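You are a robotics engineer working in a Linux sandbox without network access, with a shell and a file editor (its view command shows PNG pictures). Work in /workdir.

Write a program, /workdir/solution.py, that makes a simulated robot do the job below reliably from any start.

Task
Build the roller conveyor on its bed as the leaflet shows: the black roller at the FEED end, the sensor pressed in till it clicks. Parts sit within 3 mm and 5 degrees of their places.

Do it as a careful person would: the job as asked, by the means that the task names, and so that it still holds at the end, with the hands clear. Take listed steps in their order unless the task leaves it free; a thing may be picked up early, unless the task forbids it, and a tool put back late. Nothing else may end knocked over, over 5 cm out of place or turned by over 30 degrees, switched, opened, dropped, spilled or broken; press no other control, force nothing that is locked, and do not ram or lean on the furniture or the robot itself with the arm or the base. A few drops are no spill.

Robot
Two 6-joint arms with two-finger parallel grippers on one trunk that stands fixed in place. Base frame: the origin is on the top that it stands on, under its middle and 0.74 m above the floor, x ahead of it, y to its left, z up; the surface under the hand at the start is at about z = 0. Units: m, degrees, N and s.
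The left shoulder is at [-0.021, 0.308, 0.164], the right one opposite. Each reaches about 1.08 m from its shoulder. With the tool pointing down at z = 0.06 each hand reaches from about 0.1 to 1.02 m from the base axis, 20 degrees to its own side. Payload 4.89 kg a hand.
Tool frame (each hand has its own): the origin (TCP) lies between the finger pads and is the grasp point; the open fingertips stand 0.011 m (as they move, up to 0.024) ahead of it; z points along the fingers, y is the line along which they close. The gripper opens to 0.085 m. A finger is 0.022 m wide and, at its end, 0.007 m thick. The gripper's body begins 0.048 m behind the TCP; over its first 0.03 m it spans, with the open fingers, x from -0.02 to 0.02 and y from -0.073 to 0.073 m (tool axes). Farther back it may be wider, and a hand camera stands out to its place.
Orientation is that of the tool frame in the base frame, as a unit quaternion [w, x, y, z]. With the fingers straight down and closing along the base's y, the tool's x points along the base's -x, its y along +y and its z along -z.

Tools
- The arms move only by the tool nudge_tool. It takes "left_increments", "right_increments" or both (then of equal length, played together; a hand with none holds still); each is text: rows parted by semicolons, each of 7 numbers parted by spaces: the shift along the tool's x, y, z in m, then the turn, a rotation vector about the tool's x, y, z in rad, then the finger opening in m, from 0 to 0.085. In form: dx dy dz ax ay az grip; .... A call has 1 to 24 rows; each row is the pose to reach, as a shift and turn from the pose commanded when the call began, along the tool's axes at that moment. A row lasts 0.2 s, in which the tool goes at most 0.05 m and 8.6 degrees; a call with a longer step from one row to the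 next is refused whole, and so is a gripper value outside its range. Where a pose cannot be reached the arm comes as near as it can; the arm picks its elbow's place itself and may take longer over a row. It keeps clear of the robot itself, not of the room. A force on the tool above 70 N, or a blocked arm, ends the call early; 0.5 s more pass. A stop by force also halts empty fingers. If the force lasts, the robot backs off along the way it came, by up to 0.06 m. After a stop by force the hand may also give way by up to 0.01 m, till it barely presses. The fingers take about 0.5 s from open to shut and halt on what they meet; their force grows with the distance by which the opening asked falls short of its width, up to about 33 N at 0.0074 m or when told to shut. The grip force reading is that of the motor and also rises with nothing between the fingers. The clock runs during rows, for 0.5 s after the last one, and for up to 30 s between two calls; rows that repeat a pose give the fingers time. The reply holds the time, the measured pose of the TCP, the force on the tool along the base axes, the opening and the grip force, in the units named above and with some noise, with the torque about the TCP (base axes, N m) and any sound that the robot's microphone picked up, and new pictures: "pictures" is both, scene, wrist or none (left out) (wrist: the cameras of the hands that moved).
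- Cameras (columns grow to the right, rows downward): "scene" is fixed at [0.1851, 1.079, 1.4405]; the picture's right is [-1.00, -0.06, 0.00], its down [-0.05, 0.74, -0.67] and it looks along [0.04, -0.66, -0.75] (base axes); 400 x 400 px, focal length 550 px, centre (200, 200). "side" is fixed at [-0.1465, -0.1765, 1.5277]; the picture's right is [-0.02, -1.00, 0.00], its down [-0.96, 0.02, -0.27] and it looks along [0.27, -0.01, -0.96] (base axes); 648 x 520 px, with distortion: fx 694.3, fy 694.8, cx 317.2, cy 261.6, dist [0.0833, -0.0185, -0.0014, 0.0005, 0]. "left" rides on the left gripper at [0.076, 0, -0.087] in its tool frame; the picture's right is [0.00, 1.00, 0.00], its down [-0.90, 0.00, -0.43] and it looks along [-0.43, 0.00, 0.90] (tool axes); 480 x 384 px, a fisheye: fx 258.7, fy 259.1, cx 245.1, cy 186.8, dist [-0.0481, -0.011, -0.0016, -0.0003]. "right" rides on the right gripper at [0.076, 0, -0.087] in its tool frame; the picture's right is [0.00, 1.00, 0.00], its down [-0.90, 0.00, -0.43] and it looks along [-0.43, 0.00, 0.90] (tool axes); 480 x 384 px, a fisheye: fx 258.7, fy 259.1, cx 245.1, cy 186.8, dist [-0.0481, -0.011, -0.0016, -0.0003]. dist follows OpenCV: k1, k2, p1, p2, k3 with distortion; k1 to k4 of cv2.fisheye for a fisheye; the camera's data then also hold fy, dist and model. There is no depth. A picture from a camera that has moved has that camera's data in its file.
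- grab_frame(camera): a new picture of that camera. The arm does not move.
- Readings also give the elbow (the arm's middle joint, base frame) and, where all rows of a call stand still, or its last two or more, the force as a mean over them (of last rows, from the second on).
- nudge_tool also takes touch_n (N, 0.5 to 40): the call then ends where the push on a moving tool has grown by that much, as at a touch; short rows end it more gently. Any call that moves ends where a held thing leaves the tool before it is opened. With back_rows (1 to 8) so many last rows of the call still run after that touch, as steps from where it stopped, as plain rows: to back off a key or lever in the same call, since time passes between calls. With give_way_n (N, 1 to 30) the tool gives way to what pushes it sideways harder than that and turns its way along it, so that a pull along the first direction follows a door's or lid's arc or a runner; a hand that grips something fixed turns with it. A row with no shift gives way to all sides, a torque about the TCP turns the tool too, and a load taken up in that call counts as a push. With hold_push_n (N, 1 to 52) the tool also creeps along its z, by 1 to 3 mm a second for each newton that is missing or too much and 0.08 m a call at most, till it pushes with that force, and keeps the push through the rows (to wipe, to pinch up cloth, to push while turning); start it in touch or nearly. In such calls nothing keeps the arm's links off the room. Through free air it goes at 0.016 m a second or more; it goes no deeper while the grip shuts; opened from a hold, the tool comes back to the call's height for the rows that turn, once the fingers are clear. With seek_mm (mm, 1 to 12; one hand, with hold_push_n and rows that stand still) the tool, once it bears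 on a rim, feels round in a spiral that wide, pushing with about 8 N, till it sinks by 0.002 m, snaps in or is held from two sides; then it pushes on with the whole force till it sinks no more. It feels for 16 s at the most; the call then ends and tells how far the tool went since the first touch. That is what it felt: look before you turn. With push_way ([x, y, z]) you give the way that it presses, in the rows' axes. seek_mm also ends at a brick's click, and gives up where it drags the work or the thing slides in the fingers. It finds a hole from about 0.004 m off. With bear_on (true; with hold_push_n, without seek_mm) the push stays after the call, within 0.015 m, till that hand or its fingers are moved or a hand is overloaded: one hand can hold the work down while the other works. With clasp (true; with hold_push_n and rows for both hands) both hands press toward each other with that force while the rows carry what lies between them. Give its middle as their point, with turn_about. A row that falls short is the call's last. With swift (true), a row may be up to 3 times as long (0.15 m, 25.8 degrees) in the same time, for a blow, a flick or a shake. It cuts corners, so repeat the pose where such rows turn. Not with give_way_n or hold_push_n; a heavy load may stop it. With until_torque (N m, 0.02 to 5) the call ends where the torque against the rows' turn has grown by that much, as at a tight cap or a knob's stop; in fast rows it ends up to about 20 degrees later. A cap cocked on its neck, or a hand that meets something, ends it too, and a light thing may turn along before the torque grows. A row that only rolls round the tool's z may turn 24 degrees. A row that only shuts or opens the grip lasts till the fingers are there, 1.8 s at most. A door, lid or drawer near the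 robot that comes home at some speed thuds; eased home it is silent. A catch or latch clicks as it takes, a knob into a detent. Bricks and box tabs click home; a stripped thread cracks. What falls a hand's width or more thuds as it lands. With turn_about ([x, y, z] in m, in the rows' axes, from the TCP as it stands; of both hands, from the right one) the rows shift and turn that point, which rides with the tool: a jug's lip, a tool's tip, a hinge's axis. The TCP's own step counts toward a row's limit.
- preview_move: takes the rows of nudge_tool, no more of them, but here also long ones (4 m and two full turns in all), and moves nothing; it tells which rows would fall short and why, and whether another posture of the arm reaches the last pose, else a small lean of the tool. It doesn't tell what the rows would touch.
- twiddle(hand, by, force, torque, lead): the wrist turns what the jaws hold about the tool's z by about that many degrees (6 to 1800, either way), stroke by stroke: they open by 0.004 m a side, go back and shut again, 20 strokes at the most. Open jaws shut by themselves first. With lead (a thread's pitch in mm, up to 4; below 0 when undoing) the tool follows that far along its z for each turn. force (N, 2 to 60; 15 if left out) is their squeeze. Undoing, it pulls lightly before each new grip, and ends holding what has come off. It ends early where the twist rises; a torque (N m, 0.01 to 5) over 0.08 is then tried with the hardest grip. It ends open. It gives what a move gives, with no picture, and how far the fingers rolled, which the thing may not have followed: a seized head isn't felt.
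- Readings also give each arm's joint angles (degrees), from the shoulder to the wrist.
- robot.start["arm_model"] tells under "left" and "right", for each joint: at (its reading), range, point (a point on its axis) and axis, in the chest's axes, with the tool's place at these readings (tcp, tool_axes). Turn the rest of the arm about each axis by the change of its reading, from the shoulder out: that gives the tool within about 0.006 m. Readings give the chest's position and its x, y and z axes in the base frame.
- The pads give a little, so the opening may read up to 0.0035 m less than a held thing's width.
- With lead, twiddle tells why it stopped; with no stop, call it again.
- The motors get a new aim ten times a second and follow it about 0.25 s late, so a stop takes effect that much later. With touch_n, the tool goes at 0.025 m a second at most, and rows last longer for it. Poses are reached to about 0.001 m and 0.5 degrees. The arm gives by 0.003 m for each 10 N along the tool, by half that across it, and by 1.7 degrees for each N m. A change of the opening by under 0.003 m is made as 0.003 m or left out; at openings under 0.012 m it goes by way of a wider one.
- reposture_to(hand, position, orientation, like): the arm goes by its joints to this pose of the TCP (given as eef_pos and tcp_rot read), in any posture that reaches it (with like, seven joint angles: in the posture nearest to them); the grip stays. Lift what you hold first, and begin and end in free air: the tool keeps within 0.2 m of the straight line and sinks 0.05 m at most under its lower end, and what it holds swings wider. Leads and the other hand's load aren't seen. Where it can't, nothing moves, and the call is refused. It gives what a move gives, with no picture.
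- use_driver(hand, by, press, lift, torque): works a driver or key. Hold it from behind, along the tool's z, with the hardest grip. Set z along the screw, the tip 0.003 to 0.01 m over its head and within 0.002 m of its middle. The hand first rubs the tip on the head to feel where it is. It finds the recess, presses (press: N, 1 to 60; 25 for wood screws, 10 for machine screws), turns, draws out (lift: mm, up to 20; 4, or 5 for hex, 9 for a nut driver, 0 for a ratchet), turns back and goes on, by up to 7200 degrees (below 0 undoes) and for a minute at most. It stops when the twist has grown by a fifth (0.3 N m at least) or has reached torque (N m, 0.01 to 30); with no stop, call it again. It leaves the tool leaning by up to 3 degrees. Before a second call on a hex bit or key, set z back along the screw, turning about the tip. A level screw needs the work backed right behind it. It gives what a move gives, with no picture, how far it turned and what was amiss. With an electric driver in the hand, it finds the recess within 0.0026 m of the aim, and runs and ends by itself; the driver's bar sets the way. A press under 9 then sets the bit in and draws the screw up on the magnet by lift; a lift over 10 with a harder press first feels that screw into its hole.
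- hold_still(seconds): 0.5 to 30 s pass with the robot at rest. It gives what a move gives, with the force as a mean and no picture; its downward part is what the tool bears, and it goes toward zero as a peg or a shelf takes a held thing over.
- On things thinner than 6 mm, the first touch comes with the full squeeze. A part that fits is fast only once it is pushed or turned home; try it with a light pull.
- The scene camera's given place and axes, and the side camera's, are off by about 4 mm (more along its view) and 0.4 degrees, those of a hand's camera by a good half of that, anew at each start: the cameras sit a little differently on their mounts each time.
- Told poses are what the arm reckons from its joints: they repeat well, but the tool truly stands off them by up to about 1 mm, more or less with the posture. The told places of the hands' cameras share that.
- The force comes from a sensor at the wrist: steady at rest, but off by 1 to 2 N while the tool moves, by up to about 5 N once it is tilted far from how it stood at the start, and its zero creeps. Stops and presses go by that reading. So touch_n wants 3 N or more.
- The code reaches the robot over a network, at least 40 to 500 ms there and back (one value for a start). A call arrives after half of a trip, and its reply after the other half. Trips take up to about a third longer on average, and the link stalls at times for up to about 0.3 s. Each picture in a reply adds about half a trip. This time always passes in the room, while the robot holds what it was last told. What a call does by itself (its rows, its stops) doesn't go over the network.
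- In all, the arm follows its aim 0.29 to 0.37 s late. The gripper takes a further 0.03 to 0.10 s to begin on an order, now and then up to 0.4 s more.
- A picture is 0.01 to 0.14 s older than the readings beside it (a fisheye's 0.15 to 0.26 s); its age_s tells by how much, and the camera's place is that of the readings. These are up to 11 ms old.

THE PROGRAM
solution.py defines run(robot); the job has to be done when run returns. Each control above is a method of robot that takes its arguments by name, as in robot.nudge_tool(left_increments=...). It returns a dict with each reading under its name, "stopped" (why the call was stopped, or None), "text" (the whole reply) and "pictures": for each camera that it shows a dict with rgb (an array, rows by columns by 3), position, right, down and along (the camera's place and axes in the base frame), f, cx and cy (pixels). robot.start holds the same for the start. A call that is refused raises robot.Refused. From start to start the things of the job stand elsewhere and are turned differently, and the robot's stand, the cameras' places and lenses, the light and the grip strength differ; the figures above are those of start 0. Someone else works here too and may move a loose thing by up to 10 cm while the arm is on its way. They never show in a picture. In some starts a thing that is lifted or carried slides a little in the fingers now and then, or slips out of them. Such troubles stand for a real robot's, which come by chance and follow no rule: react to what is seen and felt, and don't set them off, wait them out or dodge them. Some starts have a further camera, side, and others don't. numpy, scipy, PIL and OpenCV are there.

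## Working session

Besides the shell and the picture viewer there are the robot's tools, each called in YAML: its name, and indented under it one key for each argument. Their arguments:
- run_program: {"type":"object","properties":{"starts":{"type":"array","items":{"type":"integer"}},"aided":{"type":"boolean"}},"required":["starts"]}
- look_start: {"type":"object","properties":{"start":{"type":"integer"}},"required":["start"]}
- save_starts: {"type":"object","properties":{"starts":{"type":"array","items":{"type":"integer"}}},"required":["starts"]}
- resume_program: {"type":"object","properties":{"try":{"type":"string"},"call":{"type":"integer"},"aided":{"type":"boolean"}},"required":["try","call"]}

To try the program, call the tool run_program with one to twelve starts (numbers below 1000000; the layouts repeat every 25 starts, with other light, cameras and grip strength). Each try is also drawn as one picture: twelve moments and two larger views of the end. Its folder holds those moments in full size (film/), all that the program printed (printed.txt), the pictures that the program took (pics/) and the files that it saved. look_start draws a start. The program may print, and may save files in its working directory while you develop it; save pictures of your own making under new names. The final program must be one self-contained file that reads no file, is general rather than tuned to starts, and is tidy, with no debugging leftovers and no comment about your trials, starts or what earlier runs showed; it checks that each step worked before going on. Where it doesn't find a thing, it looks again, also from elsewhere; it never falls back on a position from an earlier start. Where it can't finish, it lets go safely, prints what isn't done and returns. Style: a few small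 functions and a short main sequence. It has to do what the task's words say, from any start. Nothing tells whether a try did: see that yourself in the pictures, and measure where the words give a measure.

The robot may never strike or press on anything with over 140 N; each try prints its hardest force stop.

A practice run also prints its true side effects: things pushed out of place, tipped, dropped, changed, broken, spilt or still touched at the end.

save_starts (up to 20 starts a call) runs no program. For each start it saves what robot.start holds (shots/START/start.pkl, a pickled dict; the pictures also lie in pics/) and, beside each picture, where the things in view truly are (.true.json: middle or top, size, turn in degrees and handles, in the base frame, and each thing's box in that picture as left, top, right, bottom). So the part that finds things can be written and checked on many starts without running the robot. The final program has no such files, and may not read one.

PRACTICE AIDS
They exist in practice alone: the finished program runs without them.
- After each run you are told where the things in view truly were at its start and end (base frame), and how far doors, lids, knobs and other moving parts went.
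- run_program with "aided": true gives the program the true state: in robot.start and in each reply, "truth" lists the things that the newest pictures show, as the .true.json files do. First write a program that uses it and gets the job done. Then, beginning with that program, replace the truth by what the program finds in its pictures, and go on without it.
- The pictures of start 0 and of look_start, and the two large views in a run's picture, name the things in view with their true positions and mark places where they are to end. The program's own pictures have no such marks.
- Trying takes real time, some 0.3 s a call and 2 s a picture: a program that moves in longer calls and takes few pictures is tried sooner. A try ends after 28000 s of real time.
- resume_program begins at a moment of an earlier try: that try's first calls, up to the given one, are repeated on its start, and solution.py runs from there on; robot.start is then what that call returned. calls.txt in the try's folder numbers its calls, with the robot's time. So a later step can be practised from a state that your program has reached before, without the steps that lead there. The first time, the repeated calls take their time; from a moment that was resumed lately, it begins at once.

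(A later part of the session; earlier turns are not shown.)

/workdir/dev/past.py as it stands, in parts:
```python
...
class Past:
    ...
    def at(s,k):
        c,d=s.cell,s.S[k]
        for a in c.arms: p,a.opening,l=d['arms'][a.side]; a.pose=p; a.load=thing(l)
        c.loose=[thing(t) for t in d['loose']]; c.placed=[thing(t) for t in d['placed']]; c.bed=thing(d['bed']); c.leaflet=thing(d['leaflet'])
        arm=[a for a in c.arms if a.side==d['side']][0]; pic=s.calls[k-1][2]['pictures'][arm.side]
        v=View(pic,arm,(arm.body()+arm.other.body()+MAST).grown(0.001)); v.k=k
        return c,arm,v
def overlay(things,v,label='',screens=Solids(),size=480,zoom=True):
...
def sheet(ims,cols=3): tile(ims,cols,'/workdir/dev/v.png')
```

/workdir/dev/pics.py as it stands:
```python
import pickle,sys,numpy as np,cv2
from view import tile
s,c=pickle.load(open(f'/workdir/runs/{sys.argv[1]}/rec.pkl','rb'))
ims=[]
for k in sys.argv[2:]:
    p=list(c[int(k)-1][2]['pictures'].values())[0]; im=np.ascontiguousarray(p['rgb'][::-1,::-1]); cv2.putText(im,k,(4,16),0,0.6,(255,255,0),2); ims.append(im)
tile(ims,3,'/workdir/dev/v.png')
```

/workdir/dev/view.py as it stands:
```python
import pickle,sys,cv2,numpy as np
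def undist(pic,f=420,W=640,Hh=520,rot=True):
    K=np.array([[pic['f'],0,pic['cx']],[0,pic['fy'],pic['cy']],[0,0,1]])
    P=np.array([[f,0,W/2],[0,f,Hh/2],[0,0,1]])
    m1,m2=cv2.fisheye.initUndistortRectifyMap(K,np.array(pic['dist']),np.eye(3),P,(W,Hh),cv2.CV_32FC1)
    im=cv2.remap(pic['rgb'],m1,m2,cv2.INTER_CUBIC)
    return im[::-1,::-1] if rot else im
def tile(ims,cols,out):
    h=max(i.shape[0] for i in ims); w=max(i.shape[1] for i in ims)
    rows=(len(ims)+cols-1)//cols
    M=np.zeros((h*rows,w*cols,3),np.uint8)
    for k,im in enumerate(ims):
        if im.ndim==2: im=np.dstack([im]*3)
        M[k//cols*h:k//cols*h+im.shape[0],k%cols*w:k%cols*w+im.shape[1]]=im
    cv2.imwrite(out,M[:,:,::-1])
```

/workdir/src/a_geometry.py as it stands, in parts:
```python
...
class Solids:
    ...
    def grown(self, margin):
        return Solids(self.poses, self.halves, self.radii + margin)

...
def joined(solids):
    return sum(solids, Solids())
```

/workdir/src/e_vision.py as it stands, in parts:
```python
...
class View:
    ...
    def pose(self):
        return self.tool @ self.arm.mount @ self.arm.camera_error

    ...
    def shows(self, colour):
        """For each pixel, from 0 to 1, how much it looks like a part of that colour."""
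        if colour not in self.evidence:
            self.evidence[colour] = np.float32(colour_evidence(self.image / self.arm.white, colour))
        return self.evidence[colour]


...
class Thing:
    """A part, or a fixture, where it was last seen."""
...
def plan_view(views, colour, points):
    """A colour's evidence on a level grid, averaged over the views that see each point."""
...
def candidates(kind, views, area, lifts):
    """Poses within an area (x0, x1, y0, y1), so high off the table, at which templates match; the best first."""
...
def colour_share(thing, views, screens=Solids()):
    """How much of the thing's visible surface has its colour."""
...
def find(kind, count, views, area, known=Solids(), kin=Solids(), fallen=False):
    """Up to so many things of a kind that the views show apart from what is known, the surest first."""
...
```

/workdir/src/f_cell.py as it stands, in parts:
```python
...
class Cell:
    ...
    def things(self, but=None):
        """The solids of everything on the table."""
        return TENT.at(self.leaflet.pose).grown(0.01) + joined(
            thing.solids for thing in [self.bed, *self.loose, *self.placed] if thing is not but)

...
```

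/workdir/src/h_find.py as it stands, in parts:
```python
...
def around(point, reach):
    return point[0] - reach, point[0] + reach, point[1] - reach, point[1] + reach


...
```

```bash
cd /workdir/dev && python pics.py 022_start59 272 347 350 355 408 && grep -n "lean" ../runs/022_start59/printed.txt | tail -10; python - <<'E'
from past import *
P=Past('022_start32'); print([(k,P.S[k]['caller']) for k in P.keys if 160<k<330])
E
sed -n '/#172/,/#400/p' ../runs/022_start32/printed.txt | grep -v "preview\|route" | grep "look \|Setback\|placed" | cut -c1-220
```

```text
91:  right lean 2 0.046 0.0285 0.3 [-0.    -0.     0.015]
102:  right lean 15 0.046 0.0285 0.3 [-0.     0.006  0.023]
110:  left lean 15 0.046 0.0285 0.3 [-0.     0.006  0.023]
118:  right lean 15 0.046 0.0285 0.3 [-0.     0.006  0.023]
126:  left lean 15 0.046 0.0285 0.3 [-0.     0.006  0.023]
134:  right lean 15 0.046 0.0285 0.3 [-0.     0.006  0.023]
142:  left lean 15 0.046 0.0285 0.3 [-0.     0.006  0.023]
150:  right lean 15 0.046 0.0285 0.3 [-0.     0.006  0.023]
158:  left lean 15 0.046 0.0285 0.3 [-0.     0.006  0.023]
166:  right lean 15 0.046 0.0285 0.3 [0.014 0.006 0.022]
[(165, 'look_at'), (168, 'look_at'), (172, 'grip'), (181, 'look_at'), (184, 'look_at'), (188, 'grip'), (193, 'measure_load'), (196, 'measure_load'), (203, '<lambda>'), (206, 'look_at'), (209, 'look_at'), (216, 'grip'), (228, 'look_at'), (231, 'look_at'), (238, 'grip'), (243, 'measure_load'), (246, 'measure_load'), (253, '<lambda>'), (258, 'look_at'), (261, 'look_at'), (265, 'grip'), (270, 'measure_load'), (273, 'measure_load'), (280, '<lambda>'), (283, 'look_at'), (286, 'look_at'), (289, 'look_at'), (292, 'look_at'), (295, 'look_at'), (298, 'look_at'), (301, 'look_at'), (304, 'look_at'), (307, 'look_at'), (310, 'look_at'), (313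, 'look_at'), (316, 'look_at'), (319, 'look_at'), (322, 'look_at'), (325, 'look_at'), (328, 'look_at')]
Setback: the silver roller slipped out of the fingers.
      #181      #184    look silver roller [0.299 0.271 0.02 ] 0.14 2 [([0.2991, 0.2709, 0.0176], 0.83), ([0.3511, 0.3619, 0.0194], 0.39)]
    placed silver roller [-0.3, -0.5, 0.7, -0.0, -0.1, -0.1] 1.0 support 0.91
      #206      #209    look silver roller [0.289 0.39  0.019] 0.14 2 [([0.289, 0.3908, 0.0178], 0.81), ([0.3455, 0.3694, 0.0328], 0.38)]
Setback: the silver roller slipped out of the fingers.
      #228      #231    look silver roller [0.289 0.39  0.02 ] 0.14 2 [([0.2886, 0.3905, 0.0178], 0.85), ([0.3448, 0.3693, 0.0343], 0.45)]
    placed silver roller [-0.3, -0.3, 0.6, -0.0, -0.1, 0.2] 0.8 support 0.85
      #258      #261    look silver roller [0.296 0.311 0.018] 0.14 2 [([0.296, 0.311, 0.0184], 0.8)]
    placed silver roller [-0.7, -0.3, 0.6, -0.0, -0.1, 0.2] 1.1 support 0.91
      #283      #286    look silver roller [0.247 0.547 0.013] 0.14 2 [([0.3346, 0.4409, 0.0788], 0.48), ([0.0366, 0.7167, 0.1003], 0.49)]
      #289      #292    look silver roller [0.335 0.441 0.079] 0.14 2 [([0.3502, 0.2789, 0.0817], 0.49), ([0.3657, 0.2569, 0.0451], 0.45)]
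      #295      #298    look silver roller [0.35  0.279 0.082] 0.14 2 [([0.5127, 0.1288, 0.0415], 0.45), ([0.4874, 0.1206, 0.0817], 0.42)]
      #301      #304    look silver roller [ 0.33   0.437 -0.   ] 0.27 2 []
      #307      #310    look silver roller [ 0.33   0.671 -0.   ] 0.27 2 [([0.361, 0.3979, 0.0633], 0.44), ([0.0408, 0.6837, 0.0942], 0.59)]
      #313      #316    look silver roller [0.361 0.398 0.063] 0.14 2 [([0.2443, 0.5511, 0.009], 0.64), ([0.3445, 0.2586, 0.064], 0.45)]
      #319      #322    look silver roller [0.344 0.259 0.064] 0.14 2 [([0.3417, 0.3745, 0.0885], 0.37)]
      #325      #328    look silver roller [0.342 0.375 0.088] 0.14 2 [([0.3138, 0.1548, 0.0979], 0.57), ([0.4734, 0.1349, 0.096], 0.48)]
    look silver roller [ 0.1    0.437 -0.   ] 0.27 0 []
      #333      #336    look silver roller [ 0.1    0.671 -0.   ] 0.27 2 [([0.2421, 0.5535, 0.0146], 0.72), ([0.2304, 0.5648, 0.045], 0.46)]
      #339      #342    look silver roller [0.23  0.565 0.045] 0.14 2 [([0.3475, 0.3738, 0.0234], 0.48), ([0.3217, 0.4149, 0.0667], 0.36)]
      #345      #348    look silver roller [0.322 0.415 0.067] 0.14 2 [([0.3513, 0.2715, 0.0694], 0.36)]
      #351      #354    look silver roller [0.351 0.271 0.069] 0.14 2 [([0.5124, 0.0931, 0.0432], 0.48)]
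      #357      #360    look silver roller [ 0.56   0.437 -0.   ] 0.27 2 [([0.3775, 0.3671, 0.0379], 0.54), ([0.4049, 0.4207, 0.0884], 0.42)]
      #363      #366    look silver roller [0.405 0.421 0.088] 0.14 2 [([0.3134, 0.2649, 0.0617], 0.4)]
      #369      #372    look silver roller [0.313 0.265 0.062] 0.14 2 [([0.3234, 0.1161, 0.0941], 0.52), ([0.2972, 0.1428, 0.0933], 0.5)]
      #375      #378    look silver roller [0.297 0.143 0.093] 0.14 2 [([0.3546, 0.302, 0.0727], 0.45), ([0.4982, 0.1093, 0.0674], 0.56)]
      #381      #384    look silver roller [ 0.56   0.671 -0.   ] 0.27 2 [([0.3636, 0.372, 0.0165], 0.38), ([0.4009, 0.4536, 0.0952], 0.42)]
      #387      #390    look silver roller [0.401 0.454 0.095] 0.14 2 []
      #393      #396    look silver roller [0.401 0.454 0.095] 0.3 2 [([0.2502, 0.1515, 0.0831], 0.58)]
      #399      #402    look silver roller [0.25  0.152 0.083] 0.14 2 [([0.3452, 0.324, 0.0709], 0.47)]
      #405      #408    look silver roller [0.345 0.324 0.071] 0.14 2 [([0.5147, 0.0769, 0.0537], 0.56)]
      #411      #414    look silver roller [ 0.33   0.203 -0.   ] 0.27 2 [([0.5038, 0.144, 0.0653], 0.44), ([0.4913, 0.1492, 0.0874], 0.41)]
      #417      #420    look silver roller [0.491 0.149 0.087] 0.14 2 [([0.3902, 0.3376, 0.0652], 0.48), ([0.405, 0.3206, 0.0901], 0.45)]
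      #423      #426    look silver roller [0.405 0.321 0.09 ] 0.14 2 []
      #429      #432    look silver roller [0.405 0.321 0.09 ] 0.3 2 []
      #436      #439    look silver roller [ 0.1    0.203 -0.   ] 0.27 2 [([0.3477, 0.3533, 0.021], 0.58), ([0.286, 0.3946, 0.0919], 0.52)]
      #442      #445    look silver roller [0.286 0.395 0.092] 0.14 2 []
      #448      #451    look silver roller [0.286 0.395 0.092] 0.3 2 [([0.521, 0.1464, 0.0873], 0.6), ([0.2424, 0.5542, 0.005], 0.63)]
      #454      #457    look silver roller [0.242 0.554 0.005] 0.14 2 [([0.3555, 0.4613, 0.0774], 0.43), ([0.1022, 0.7591, 0.1008], 0.56)]
      #460      #463    look silver roller [0.356 0.461 0.077] 0.14 2 [([0.3004, 0.3263, 0.0816], 0.44), ([0.3023, 0.2837, 0.0546], 0.38)]
    look silver roller [ 0.56   0.203 -0.   ] 0.27 0 []
      #468      #471    look silver roller [ 0.33  -0.031 -0.   ] 0.27 2 [([0.5545, -0.1175, 0.0938], 0.44), ([0.3077, 0.1005, 0.0746], 0.53)]
      #476      #479    look silver roller [0.308 0.101 0.075] 0.14 2 [([0.3084, -0.011, 0.0733], 0.5), ([0.5096, 0.1073, 0.038], 0.45)]
      #484      #487    look silver roller [ 0.308 -0.011  0.073] 0.14 2 [([0.309, 0.1098, 0.0753], 0.52), ([0.3087, -0.0096, 0.0729], 0.53)]
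Setback: the fingers did not get hold of the silver roller.
      #503      #506    look silver roller [ 0.309 -0.01   0.071] 0.14 2 [([0.3087, -0.0095, 0.0726], 0.56), ([0.3089, 0.11, 0.0752], 0.52)]
Setback: the silver roller is no longer where it was seen.
      #513      #516    look silver roller [ 0.309 -0.009  0.073] 0.14 2 [([0.309, 0.1112, 0.0729], 0.53), ([0.3322, 0.2417, 0.0983], 0.41)]
      #521      #524    look silver roller [0.309 0.111 0.073] 0.14 2 [([0.3485, 0.3388, 0.0385], 0.38), ([0.3376, 0.3203, 0.0664], 0.38)]
      #527      #530    look silver roller [0.338 0.32  0.066] 0.14 2 [([0.3124, 0.148, 0.0971], 0.51)]
      #535      #538    look silver roller [ 0.33  -0.031 -0.   ] 0.27 2 [([0.482, 0.0608, 0.059], 0.54), ([0.3447, 0.269, 0.0827], 0.48)]
      #543      #546    look silver roller [0.482 0.061 0.059] 0.14 2 [([0.5377, -0.1375, 0.0955], 0.57), ([0.5197, 0.1276, 0.0531], 0.35)]
      #549      #552    look silver roller [0.52  0.128 0.053] 0.14 2 [([0.3746, 0.3377, 0.0277], 0.52), ([0.4195, -0.015, 0.0789], 0.56)]
      #557      #560    look silver roller [ 0.42  -0.015  0.079] 0.14 2 [([0.4962, 0.123, 0.0827], 0.4), ([0.3271, 0.0883, 0.093], 0.44)]
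      #563      #566    look silver roller [ 0.1   -0.031 -0.   ] 0.27 2 [([0.3473, 0.2632, 0.0341], 0.56), ([0.3033, 0.1148, 0.0859], 0.4)]
      #571      #574    look silver roller [0.303 0.115 0.086] 0.14 2 [([0.3407, 0.3305, 0.0575], 0.35)]
      #577      #580    look silver roller [0.341 0.331 0.058] 0.14 2 [([0.5157, 0.1398, 0.0449], 0.5), ([0.5024, 0.1693, 0.0698], 0.51)]
      #583      #586    look silver roller [0.502 0.169 0.07 ] 0.14 2 [([0.5349, -0.0821, 0.067], 0.51), ([0.5286, 0.1442, 0.0721], 0.38)]
Setback: the silver roller is no longer where it was seen.
      #597      #600    look silver roller [0.53  0.131 0.066] 0.14 2 [([0.527, 0.0761, 0.0712], 0.41)]
      #603      #606    look silver roller [0.527 0.076 0.071] 0.14 2 [([0.418, 0.2366, 0.0381], 0.41), ([0.4254, 0.2295, 0.0636], 0.36)]
      #609      #612    look silver roller [0.425 0.229 0.064] 0.14 2 [([0.3647, 0.3351, 0.0866], 0.36)]
    look silver roller [ 0.56   0.203 -0.   ] 0.27 0 []
    look silver roller [ 0.56  -0.031 -0.   ] 0.27 0 []
      #617      #620    look silver roller [ 0.33   0.203 -0.   ] 0.27 2 []
      #625      #628    look silver roller [ 0.33  -0.031 -0.   ] 0.27 2 [([0.3439, 0.2634, 0.0833], 0.49), ([0.4807, 0.0628, 0.0597], 0.51)]
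      #633      #636    look silver roller [0.481 0.063 0.06 ] 0.14 2 [([0.5086, 0.1108, 0.0902], 0.4), ([0.5208, 0.129, 0.0484], 0.4)]
      #639      #642    look silver roller [0.509 0.111 0.09 ] 0.14 2 [([0.5197, 0.1331, 0.0771], 0.4)]
Setback: the fingers did not get hold of the silver roller.
      #654      #657    look silver roller [0.52  0.139 0.077] 0.14 2 [([0.3242, 0.0528, 0.0891], 0.51), ([0.3168, 0.085, 0.0843], 0.42)]
      #660      #663    look silver roller [0.317 0.085 0.084] 0.14 2 [([0.3594, 0.2802, 0.0742], 0.45), ([0.5041, 0.1332, 0.0531], 0.4)]
      #666      #669    look silver roller [0.504 0.133 0.053] 0.14 2 [([0.3722, 0.3451, 0.0262], 0.46), ([0.419, 0.2829, 0.0903], 0.37)]
    look silver roller [ 0.56   0.203 -0.   ] 0.27 0 []
    look silver roller [ 0.56  -0.031 -0.   ] 0.27 0 []
      #674      #677    look silver roller [ 0.33   0.203 -0.   ] 0.27 2 []
      #682      #685    look silver roller [ 0.33  -0.031 -0.   ] 0.27 2 [([0.3444, 0.2642, 0.0836], 0.52), ([0.472, 0.0566, 0.0685], 0.54)]
      #690      #693    look silver roller [0.472 0.057 0.069] 0.14 2 [([0.5096, 0.1147, 0.0817], 0.38), ([0.5363, -0.1495, 0.0804], 0.35)]
      #696      #699    look silver roller [0.51  0.115 0.082] 0.14 2 [([0.3865, -0.0352, 0.0294], 0.43), ([0.5195, 0.1236, 0.079], 0.41)]
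Setback: the fingers did not get hold of the silver roller.
      #711      #714    look silver roller [0.52  0.114 0.082] 0.14 2 [([0.3872, 0.1571, 0.1035], 0.42), ([0.4202, 0.2345, 0.0409], 0.35)]
      #717      #720    look silver roller [0.387 0.157 0.103] 0.14 2 [([0.5015, 0.1387, 0.0858], 0.4), ([0.5131, 0.1371, 0.0563], 0.36)]
      #723      #726    look silver roller [0.501 0.139 0.086] 0.14 2 [([0.3297, 0.0538, 0.0904], 0.5)]
    look silver roller [ 0.56   0.203 -0.   ] 0.27 0 []
    look silver roller [ 0.56  -0.031 -0.   ] 0.27 0 []
      #731      #734    look silver roller [ 0.33   0.203 -0.   ] 0.27 2 []
      #739      #742    look silver roller [ 0.33  -0.031 -0.   ] 0.27 2 [([0.5152, -0.1305, 0.0355], 0.6), ([0.3075, -0.0106, 0.0744], 0.59)]
      #745      #748    look silver roller [ 0.307 -0.011  0.074] 0.14 2 [([0.4636, 0.1104, 0.0923], 0.51), ([0.5235, -0.1207, 0.0322], 0.53)]
      #753      #756    look silver roller [0.464 0.11  0.092] 0.14 2 [([0.3753, 0.2977, 0.0866], 0.44)]
      #759      #762    look silver roller [0.375 0.298 0.087] 0.14 2 [([0.5155, 0.1312, 0.0415], 0.47), ([0.4967, 0.1425, 0.0835], 0.46)]
      #765      #768    look silver roller [ 0.56   0.437 -0.   ] 0.27 2 [([0.3717, 0.3651, 0.0263], 0.53), ([0.3846, 0.3725, 0.0497], 0.45)]
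      #771      #774    look silver roller [0.385 0.373 0.05 ] 0.14 2 [([0.4547, 0.1361, 0.0795], 0.5), ([0.3272, 0.4257, 0.0681], 0.38)]
      #777      #780    look silver roller [0.327 0.426 0.068] 0.14 2 []
      #783      #786    look silver roller [0.327 0.426 0.068] 0.3 2 []
      #789      #792    look silver roller [ 0.33   0.437 -0.   ] 0.27 2 [([0.2464, 0.5481, 0.0104], 0.73)]
      #796      #799    look silver roller [0.246 0.548 0.01 ] 0.14 2 [([0.3473, 0.3828, 0.0218], 0.44), ([0.3285, 0.4055, 0.0535], 0.36)]
      #802      #805    look silver roller [0.329 0.406 0.054] 0.14 2 [([0.4611, 0.1529, 0.0973], 0.53)]
      #808      #811    look silver roller [0.461 0.153 0.097] 0.14 2 [([0.4961, -0.0466, 0.0718], 0.61), ([0.509, 0.1317, 0.092], 0.42)]
      #816      #819    look silver roller [ 0.56  -0.265 -0.   ] 0.27 2 []
      #822      #825    look silver roller [ 0.33  -0.265 -0.   ] 0.27 2 [([0.4759, 0.0299, 0.0948], 0.5)]
      #830      #833    look silver roller [0.476 0.03  0.095] 0.14 2 [([0.5396, -0.1518, 0.0945], 0.4), ([0.5154, 0.1219, 0.0696], 0.41)]
      #836      #839    look silver roller [0.515 0.122 0.07 ] 0.14 2 [([0.3908, -0.0287, 0.0427], 0.56), ([0.5193, 0.126, 0.0883], 0.38)]
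Setback: the fingers did not get hold of the silver roller.
      #855      #858    look silver roller [0.52  0.113 0.088] 0.14 2 [([0.3868, -0.0296, 0.0279], 0.45), ([0.5291, -0.0621, 0.0812], 0.49)]
      #863      #866    look silver roller [ 0.529 -0.062  0.081] 0.14 2 [([0.3921, 0.0972, 0.0439], 0.4)]
      #871      #874    look silver roller [0.392 0.097 0.044] 0.14 2 [([0.3557, 0.308, 0.0722], 0.49)]
    look silver roller [ 0.56   0.203 -0.   ] 0.27 0 []
    look silver roller [ 0.56  -0.031 -0.   ] 0.27 0 []
      #879      #882    look silver roller [ 0.33   0.203 -0.   ] 0.27 2 []
      #887      #890    look silver roller [ 0.33  -0.031 -0.   ] 0.27 2 [([0.3439, 0.2677, 0.083], 0.46), ([0.3073, -0.0107, 0.0742], 0.57)]
      #893      #896    look silver roller [ 0.307 -0.011  0.074] 0.14 2 [([0.4652, 0.1109, 0.0907], 0.58), ([0.5213, -0.0703, 0.0329], 0.53)]
      #901      #904    look silver roller [0.465 0.111 0.091] 0.14 2 [([0.3705, 0.327, 0.0614], 0.51), ([0.3658, 0.3459, 0.0338], 0.37)]
      #907      #910    look silver roller [0.371 0.327 0.061] 0.14 2 [([0.4949, 0.0794, 0.0703], 0.56), ([0.5095, 0.0923, 0.0476], 0.42)]
      #913      #916    look silver roller [ 0.56   0.437 -0.   ] 0.27 2 [([0.3718, 0.3641, 0.0283], 0.51), ([0.404, 0.4204, 0.0872], 0.43)]
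      #919      #922    look silver roller [0.404 0.42  0.087] 0.14 2 []
      #925      #928    look silver roller [0.404 0.42  0.087] 0.3 2 [([0.488, 0.1167, 0.0859], 0.65)]
      #931      #934    look silver roller [0.488 0.117 0.086] 0.14 2 [([0.3793, 0.34, 0.0436], 0.56), ([0.3989, 0.3576, 0.0825], 0.52)]
      #937      #940    look silver roller [0.379 0.34  0.044] 0.14 2 [([0.4077, 0.1768, 0.0711], 0.43), ([0.4224, 0.2315, 0.106], 0.41)]
      #943      #946    look silver roller [ 0.33   0.437 -0.   ] 0.27 2 [([0.3474, 0.3853, 0.0655], 0.35)]
      #949      #952    look silver roller [0.347 0.385 0.065] 0.14 2 [([0.4663, 0.1452, 0.1013], 0.51), ([0.3543, 0.2721, 0.064], 0.43)]
      #955      #958    look silver roller [0.354 0.272 0.064] 0.14 2 []
      #961      #964    look silver roller [0.354 0.272 0.064] 0.3 2 []
      #970      #973    look silver roller [ 0.56  -0.265 -0.   ] 0.27 2 []
      #976      #979    look silver roller [ 0.33  -0.265 -0.   ] 0.27 2 [([0.4774, 0.0258, 0.0945], 0.52)]
      #984      #987    look silver roller [0.477 0.026 0.094] 0.14 2 [([0.509, 0.1074, 0.0931], 0.47), ([0.52, 0.1313, 0.0517], 0.38)]
      #990      #993    look silver roller [0.509 0.107 0.093] 0.14 2 [([0.5178, 0.1201, 0.0919], 0.42), ([0.5492, -0.1463, 0.087], 0.45)]
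Setback: the fingers did not get hold of the silver roller.
      #1005      #1008    look silver roller [0.518 0.115 0.092] 0.14 2 []
      #1011      #1014    look silver roller [0.518 0.115 0.092] 0.3 2 [([0.3882, 0.3266, 0.0793], 0.46), ([0.376, 0.3229, 0.0452], 0.43)]
      #1017      #1020    look silver roller [0.388 0.327 0.079] 0.14 2 []
      #1023      #1026    look silver roller [0.388 0.327 0.079] 0.3 2 [([0.3221, 0.1247, 0.0878], 0.5), ([0.3233, 0.0904, 0.0896], 0.51)]
      #1029      #1032    look silver roller [0.322 0.125 0.088] 0.14 2 [([0.3485, 0.3055, 0.0951], 0.43), ([0.5046, 0.1206, 0.0549], 0.43)]
    look silver roller [ 0.56   0.203 -0.   ] 0.27 0 []
    look silver roller [ 0.56  -0.031 -0.   ] 0.27 0 []
      #1037      #1040    look silver roller [ 0.33   0.203 -0.   ] 0.27 2 []
      #1045      #1048    look silver roller [ 0.33  -0.031 -0.   ] 0.27 2 [([0.3447, 0.2661, 0.0812], 0.48), ([0.481, 0.0615, 0.0592], 0.51)]
      #1053      #1056    look silver roller [0.481 0.061 0.059] 0.14 2 [([0.5375, -0.1421, 0.0877], 0.39), ([0.5106, 0.125, 0.0827], 0.36)]
      #1059      #1062    look silver roller [0.511 0.125 0.083] 0.14 2 [([0.5263, -0.06, 0.0825], 0.53), ([0.3867, -0.035, 0.0293], 0.44)]
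      #1067      #1070    look silver roller [ 0.526 -0.06   0.083] 0.14 2 [([0.3918, 0.1002, 0.044], 0.38)]
      #1075      #1078    look silver roller [ 0.56   0.437 -0.   ] 0.27 2 [([0.3658, 0.3616, 0.0161], 0.51), ([0.3794, 0.3713, 0.0396], 0.49)]
      #1081      #1084    look silver roller [0.379 0.371 0.04 ] 0.14 2 [([0.4591, 0.1192, 0.0725], 0.53)]
      #1087      #1090    look silver roller [0.459 0.119 0.073] 0.14 2 [([0.5181, 0.1356, 0.0775], 0.4)]
      #1093      #1096    look silver roller [0.518 0.136 0.077] 0.14 2 [([0.3165, 0.1181, 0.0823], 0.45), ([0.316, 0.0455, 0.0761], 0.45)]
      #1099      #1102    look silver roller [ 0.33   0.437 -0.   ] 0.27 2 []
      #1107      #1110    look silver roller [ 0.56  -0.265 -0.   ] 0.27 2 []
      #1113      #1116    look silver roller [ 0.33  -0.265 -0.   ] 0.27 2 [([0.4754, 0.0291, 0.0959], 0.54)]
      #1121      #1124    look silver roller [0.475 0.029 0.096] 0.14 2 [([0.5096, 0.1035, 0.0938], 0.47), ([0.5209, 0.1331, 0.0508], 0.38)]
      #1127      #1130    look silver roller [0.51  0.104 0.094] 0.14 2 [([0.3858, -0.0339, 0.0264], 0.47), ([0.5188, 0.1216, 0.0892], 0.41)]
Setback: the fingers did not get hold of the silver roller.
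      #1142      #1145    look silver roller [0.519 0.121 0.089] 0.14 2 [([0.519, -0.1185, 0.0927], 0.58), ([0.5157, -0.1205, 0.0608], 0.56)]
      #1150      #1153    look silver roller [ 0.519 -0.119  0.093] 0.14 2 [([0.3913, -0.1074, 0.0942], 0.56), ([0.3854, 0.0549, 0.0273], 0.37)]
      #1156      #1159    look silver roller [ 0.391 -0.107  0.094] 0.14 2 [([0.4642, 0.0645, 0.0813], 0.52), ([0.3139, 0.0334, 0.0921], 0.54)]
    look silver roller [ 0.56   0.203 -0.   ] 0.27 0 []
    look silver roller [ 0.56  -0.031 -0.   ] 0.27 0 []
      #1164      #1167    look silver roller [ 0.33   0.203 -0.   ] 0.27 2 []
      #1172      #1175    look silver roller [ 0.33  -0.031 -0.   ] 0.27 2 [([0.3443, 0.2689, 0.0835], 0.48), ([0.4812, 0.0609, 0.0598], 0.53)]
      #1180      #1183    look silver roller [0.481 0.061 0.06 ] 0.14 2 [([0.5322, -0.1328, 0.0963], 0.52)]
      #1188      #1191    look silver roller [ 0.532 -0.133  0.096] 0.14 2 [([0.3956, 0.0412, 0.0551], 0.69), ([0.5242, 0.113, 0.0784], 0.55)]
      #1196      #1199    look silver roller [0.396 0.041 0.055] 0.14 2 [([0.3595, 0.2978, 0.0499], 0.4), ([0.3214, 0.1678, 0.0857], 0.39)]
      #1202      #1205    look silver roller [ 0.56   0.437 -0.   ] 0.27 2 [([0.3978, 0.4119, 0.0678], 0.46), ([0.3646, 0.361, 0.0142], 0.46)]
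      #1208      #1211    look silver roller [0.398 0.412 0.068] 0.14 2 [([0.3872, 0.2836, 0.068], 0.6), ([0.3757, 0.2546, 0.0299], 0.36)]
      #1214      #1217    look silver roller [0.387 0.284 0.068] 0.14 2 [([0.5186, 0.1334, 0.0558], 0.49)]
      #1220      #1223    look silver roller [0.519 0.133 0.056] 0.14 2 [([0.3821, 0.2402, 0.0374], 0.42), ([0.5319, 0.1239, 0.0742], 0.37)]
Setback: the silver roller is no longer where it was seen.
      #1230      #1233    look silver roller [0.532 0.124 0.073] 0.14 2 [([0.3716, 0.2473, 0.0278], 0.49)]
      #1236      #1239    look silver roller [0.372 0.247 0.028] 0.14 2 [([0.5191, 0.0678, 0.045], 0.52), ([0.5049, 0.1307, 0.0714], 0.4)]
      #1242      #1245    look silver roller [0.505 0.131 0.071] 0.14 2 [([0.5152, -0.1146, 0.0905], 0.57), ([0.5094, -0.114, 0.0639], 0.57)]
    look silver roller [ 0.56   0.203 -0.   ] 0.27 0 []
    look silver roller [ 0.56  -0.031 -0.   ] 0.27 0 []
      #1250      #1253    look silver roller [ 0.33   0.203 -0.   ] 0.27 2 []
      #1258      #1261    look silver roller [ 0.33  -0.031 -0.   ] 0.27 2 [([0.3429, 0.2618, 0.0862], 0.48), ([0.3086, -0.0103, 0.072], 0.6)]
      #1264      #1267    look silver roller [ 0.309 -0.01   0.072] 0.14 2 [([0.5234, -0.1198, 0.0327], 0.53), ([0.463, 0.1007, 0.0938], 0.47)]
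      #1272      #1275    look silver roller [0.463 0.101 0.094] 0.14 2 [([0.3755, 0.2933, 0.0857], 0.42), ([0.3637, 0.3554, 0.0131], 0.36)]
      #1278      #1281    look silver roller [0.376 0.293 0.086] 0.14 2 [([0.5153, 0.1309, 0.0408], 0.47), ([0.486, 0.1469, 0.0918], 0.38)]
      #1284      #1287    look silver roller [ 0.56   0.437 -0.   ] 0.27 2 [([0.3718, 0.3658, 0.0272], 0.51), ([0.3896, 0.3904, 0.0586], 0.41)]
      #1290      #1293    look silver roller [0.39  0.39  0.059] 0.14 2 [([0.3132, 0.2713, 0.0715], 0.49), ([0.33, 0.2478, 0.0317], 0.36)]
      #1296      #1299    look silver roller [0.313 0.271 0.071] 0.14 2 [([0.3294, 0.391, 0.0919], 0.37)]
      #1302      #1305    look silver roller [0.329 0.391 0.092] 0.14 2 [([0.3432, 0.2695, 0.1054], 0.41), ([0.3279, 0.2468, 0.0434], 0.36)]
      #1308      #1311    look silver roller [ 0.33   0.437 -0.   ] 0.27 2 [([0.2476, 0.5469, 0.0141], 0.64)]
      #1314      #1317    look silver roller [0.248 0.547 0.014] 0.14 2 [([0.2437, 0.5531, 0.0093], 0.58), ([0.0074, 0.6148, 0.0948], 0.4)]
    placed silver roller [-0.2, 0.1, -0.3, -0.0, 0.1, 0.2] 0.5 support 0.87
      #1343      #1346    look guide rail [ 0.082 -0.221  0.011] 0.19 2 [([0.0794, -0.2219, 0.008], 0.8)]
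    placed guide rail [-0.3, 0.2, 0.6, 0.0, 0.1, -0.4] 1.3 support 0.71
      #1371      #1374    look guide rail [ 0.257 -0.257  0.01 ] 0.19 2 [([0.2591, -0.2576, 0.0083], 0.84)]
Setback: the guide rail is no longer where it was seen.
      #1381      #1384    look guide rail [ 0.259 -0.257  0.008] 0.19 2 [([0.2585, -0.258, 0.0076], 0.86)]
Setback: the guide rail is no longer where it was seen.
      #1392      #1395    look guide rail [ 0.259 -0.258  0.008] 0.19 2 [([0.2586, -0.2586, 0.0084], 0.85)]
    placed guide rail [0.2, 0.2, 0.9, -0.0, 0.0, 0.1] 1.0 support 0.93
      #1421      #1424    look end stop [0.46  0.204 0.046] 0.13 2 [([0.46, 0.2044, 0.0443], 0.89)]
Setback: the end stop slipped out of the fingers.
      #1442      #1445    look end stop [ 0.368 -0.032  0.02 ] 0.13 2 [([0.4957, -0.0458, 0.0053], 0.94), ([0.462, -0.0195, 0.0465], 0.54)]
      #1448      #1451    look end stop [ 0.462 -0.019  0.046] 0.13 2 [([0.4947, -0.0455, 0.006], 0.98), ([0.4903, -0.0591, 0.0305], 0.48)]
      #1454      #1457    look end stop [ 0.49  -0.059  0.031] 0.13 2 [([0.4945, -0.0458, 0.0063], 0.88), ([0.4925, -0.0521, 0.0234], 0.66)]
Setback: no end stop can be taken to its seat.
      #1460      #1463    look end stop [ 0.494 -0.051  0.01 ] 0.13 2 [([0.4943, -0.0456, 0.0067], 0.92), ([0.4928, -0.0461, 0.0402], 0.51)]
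Setback: no end stop can be taken to its seat.
      #1466      #1469    look end stop [ 0.494 -0.046  0.007] 0.13 2 [([0.4943, -0.0459, 0.0068], 0.99), ([0.492, -0.0475, 0.0371], 0.39)]
Setback: no end stop can be taken to its seat.
      #1472      #1475    look end stop [ 0.494 -0.046  0.007] 0.13 2 [([0.4945, -0.0453, 0.0068], 0.99)]
Setback: no end stop can be taken to its seat.
      #1478      #1481    look end stop [ 0.494 -0.045  0.007] 0.13 2 [([0.4944, -0.0461, 0.0068], 0.99), ([0.4919, -0.0478, 0.0373], 0.42)]
Setback: no end stop can be taken to its seat.
      #1484      #1487    look end stop [ 0.494 -0.046  0.007] 0.13 2 [([0.4942, -0.0454, 0.0074], 0.95)]
Setback: no end stop can be taken to its seat.
      #1490      #1493    look end stop [ 0.494 -0.045  0.007] 0.13 2 [([0.4944, -0.0458, 0.0065], 1.0)]
Setback: no end stop can be taken to its seat.
      #1496      #1499    look end stop [ 0.494 -0.046  0.007] 0.13 2 [([0.4943, -0.0455, 0.0066], 0.97)]
Setback: no end stop can be taken to its seat.
      #1502      #1505    look end stop [ 0.494 -0.045  0.007] 0.13 2 [([0.4943, -0.0459, 0.0067], 0.99), ([0.4921, -0.0477, 0.0376], 0.44)]
Setback: no end stop can be taken to its seat.
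```

View /workdir/dev/v.png

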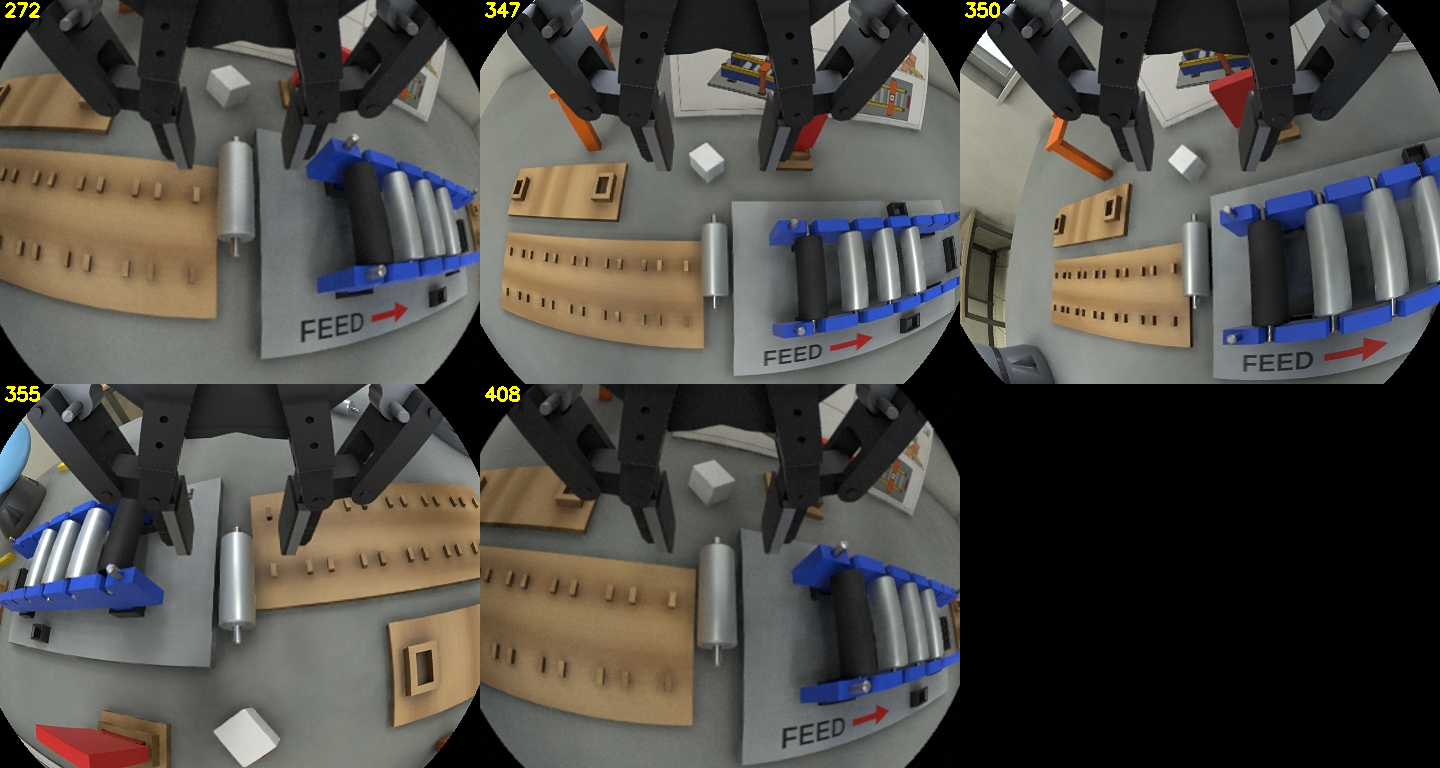

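```bash
cd /workdir/dev && python pics.py 022_start32 283 286 1314 1317 484 1502 && python - <<'E'
from past import *
P=Past('022_start32')
for k in (283,1502):
    c,arm,v=P.at(k); print([(t.kind.name,np.round(t.middle,3).tolist()) for t in c.loose], c.leaflet.pose[:3,3])
E
```

```text
[('guide rail', [0.082, -0.221, 0.011]), ('guide rail', [0.257, -0.257, 0.01]), ('end stop', [0.46, 0.204, 0.046]), ('sensor arch', [0.532, 0.435, 0.082]), ('sensor', [0.392, 0.25, 0.013]), ('silver roller', [0.247, 0.547, 0.013])] [ 5.2309303e-01 -1.5769226e-04  1.5833500e-03]
[('end stop', [0.494, -0.045, 0.007]), ('sensor arch', [0.532, 0.435, 0.082]), ('sensor', [0.392, 0.25, 0.013])] [ 5.2309303e-01 -1.5769226e-04  1.5833500e-03]
```

View /workdir/dev/v.png

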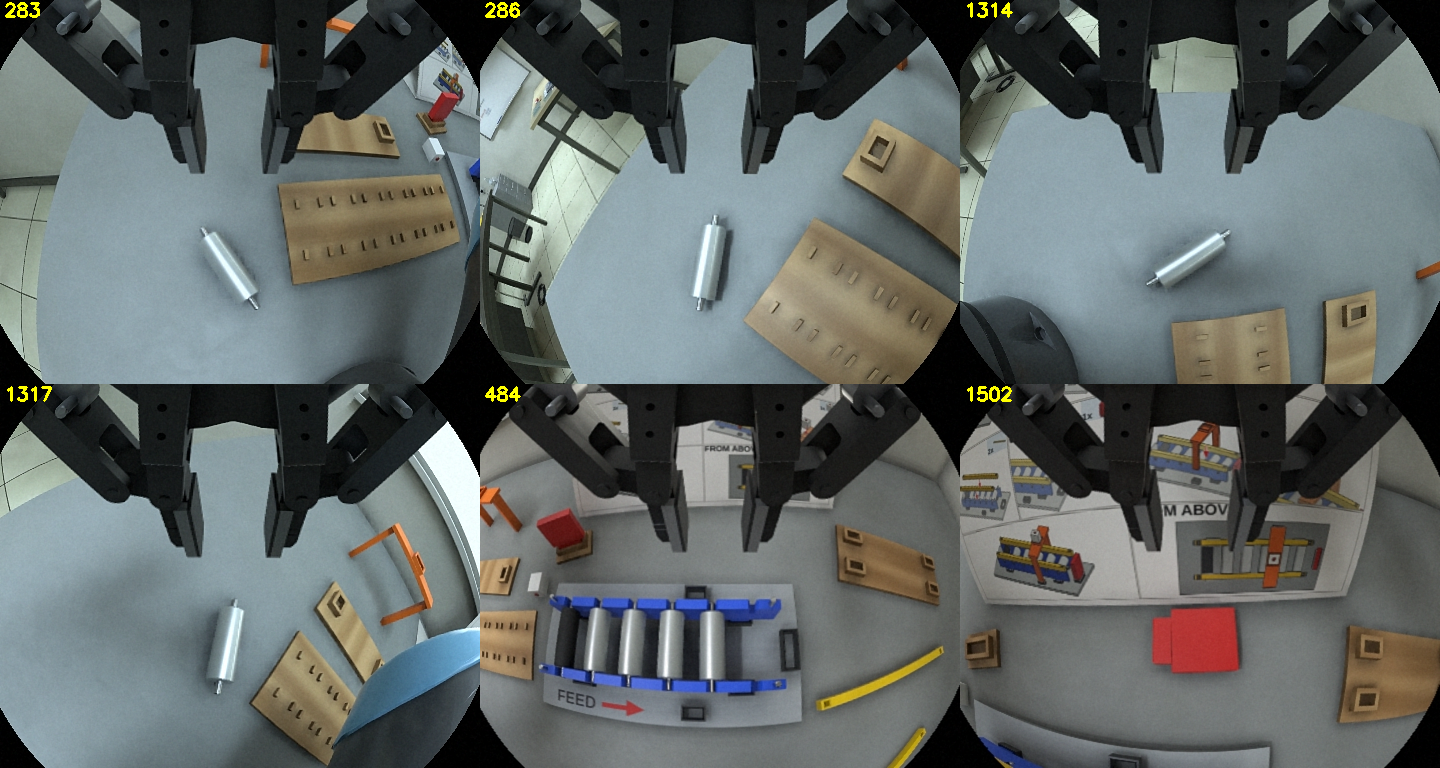

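```bash
cd /workdir/dev && cat > t34.py <<'E'
from past import *
P=Past('022_start32'); views=[P.at(k)[2] for k in (283,286)]; c,arm,v=P.at(286); g=c.loose[-1]; known=c.things(but=g)
for lifts in ([0],np.arange(0,0.08,0.013)):
    cs=candidates(SILVER_ROLLER,views,around(g.middle,0.2+0.14/3),lifts)
    print(len(cs),[(round(float(m),2),np.round(p[:3,3],3).tolist()) for m,p in cs[:10]])
m,p=[x for x in cs if np.linalg.norm(x[1][:3,3]-[0.244,0.552,0.012])<0.02][0]
for f in refit,fit_askew:
    t=f(Thing(SILVER_ROLLER,p),views,known); print(m,t.middle,t.support,t.evidence,colour_share(t,views,known))
y,x=np.mgrid[0.3:0.8:CELL,0:0.5:CELL]
pl=plan_view(views,'silver',np.stack([x,y,np.full_like(x,0.015)],-1))
sheet([overlay([t],w,'',known,size=400) for w in views]+[cv2.resize(np.uint8(np.dstack([pl]*3)*255),(400,400)),cv2.resize(np.uint8(np.dstack([views[0].shows('silver')]*3)*255),(400,400))],4)
print(arm.white, np.median(views[0].image[150:250,100:200],axis=(0,1)))
E
python t34.py
```

```text
21 [(0.53, [0.357, 0.361, 0.015]), (0.46, [0.243, 0.553, 0.015]), (0.43, [0.351, 0.439, 0.015]), (0.27, [0.267, 0.304, 0.015]), (0.26, [0.237, 0.52, 0.015]), (0.24, [0.315, 0.349, 0.015]), (0.23, [0.264, 0.34, 0.015]), (0.19, [0.42, 0.481, 0.015]), (0.18, [0.384, 0.484, 0.015]), (0.15, [0.285, 0.376, 0.015])]
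140 [(0.69, [0.336, 0.442, 0.067]), (0.65, [0.333, 0.445, 0.08]), (0.63, [0.339, 0.445, 0.054]), (0.61, [0.342, 0.394, 0.041]), (0.6, [0.345, 0.445, 0.041]), (0.6, [0.33, 0.439, 0.093]), (0.59, [0.348, 0.382, 0.028]), (0.56, [0.336, 0.403, 0.054]), (0.55, [0.039, 0.718, 0.093]), (0.54, [0.354, 0.301, 0.067])]
0.46317524 [0.24372614 0.55290693 0.01111246] 0.5929777771375128 99.14172886445901 0.74823725
0.46317524 [0.24245985 0.55438588 0.00787155] 0.5320337152736876 87.97663893348458 0.74274945
[118.67769 136.94777 144.96133] [119.58798 110.46806  87.94001]
```

View /workdir/dev/v.png

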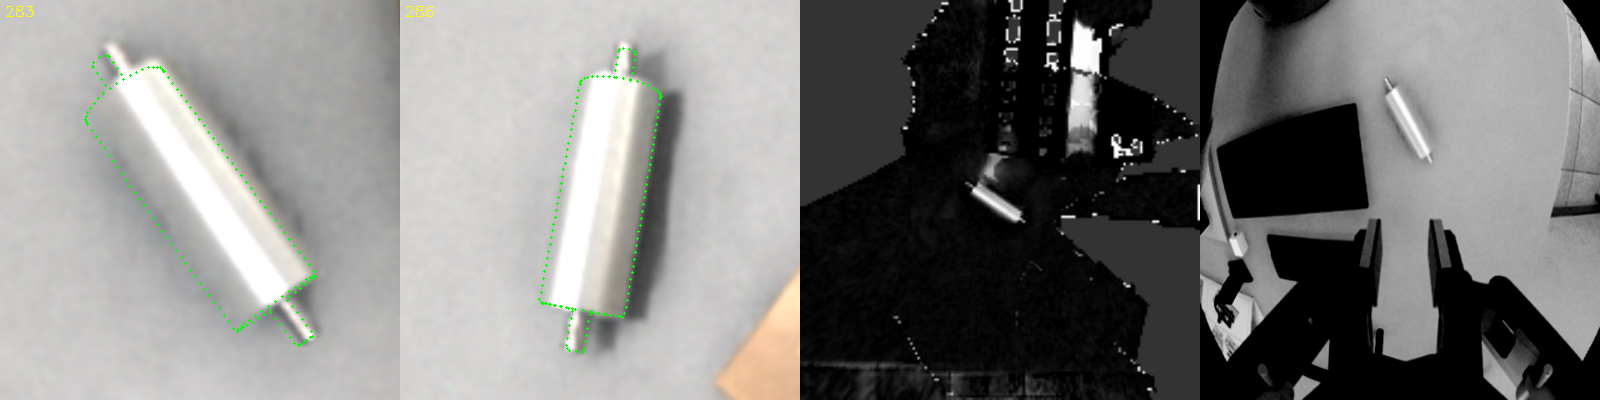

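```bash
cd /workdir/dev && cat > t35.py <<'E'
# benchmark set: (label, run, view keys, pose) for real and phantom silver rollers
from past import *
import glob,os,re
cases=[]
for d in sorted(glob.glob('/workdir/runs/02[012]*')):
    run=os.path.basename(d); P=Past(run); K=P.keys
    for i,k in enumerate(K[:-1]):
        if P.S[k]['caller']=='grip' and P.S[K[i+1]]['caller']=='measure_load' and P.S[k]['loose'][0][0]=='silver roller':
            ks=K[i-2:i]
            if all(P.S[j]['caller']=='look_at' for j in ks): cases.append((1,run,ks,P.S[k]['loose'][0][1]))
print(len(cases))
P=Past('022_start32'); K=[k for k in P.keys if 283<=k<=830 and P.S[k]['caller']=='look_at']
for a,b in zip(K,K[1:]):
    if b-a==3 and a%2:
        views=[P.at(j)[2] for j in (a,b)]; c,arm,v=P.at(b); c.loose=[t for t in c.loose if t.kind is not SILVER_ROLLER]
        eye,z=v.pose[:3,3],v.pose[:3,2]; spot=eye-z*eye[2]/z[2]
        kin=joined(t.solids for t in c.placed if t.kind is SILVER_ROLLER).grown(MM)
        for t in find(SILVER_ROLLER,2,views,around(spot,0.25),c.things(),kin,True):
            cases.append((int(np.linalg.norm(t.middle-[0.244,0.552,0.012])<0.012),'022_start32',[a,b],t.pose))
print(len(cases),sum(c[0] for c in cases)); pickle.dump(cases,open('/tmp/silver.pkl','wb'))
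E
time python t35.py
```

```text
60
154 62
real	1m26.487s
user	1m34.133s
sys	0m0.707s
```

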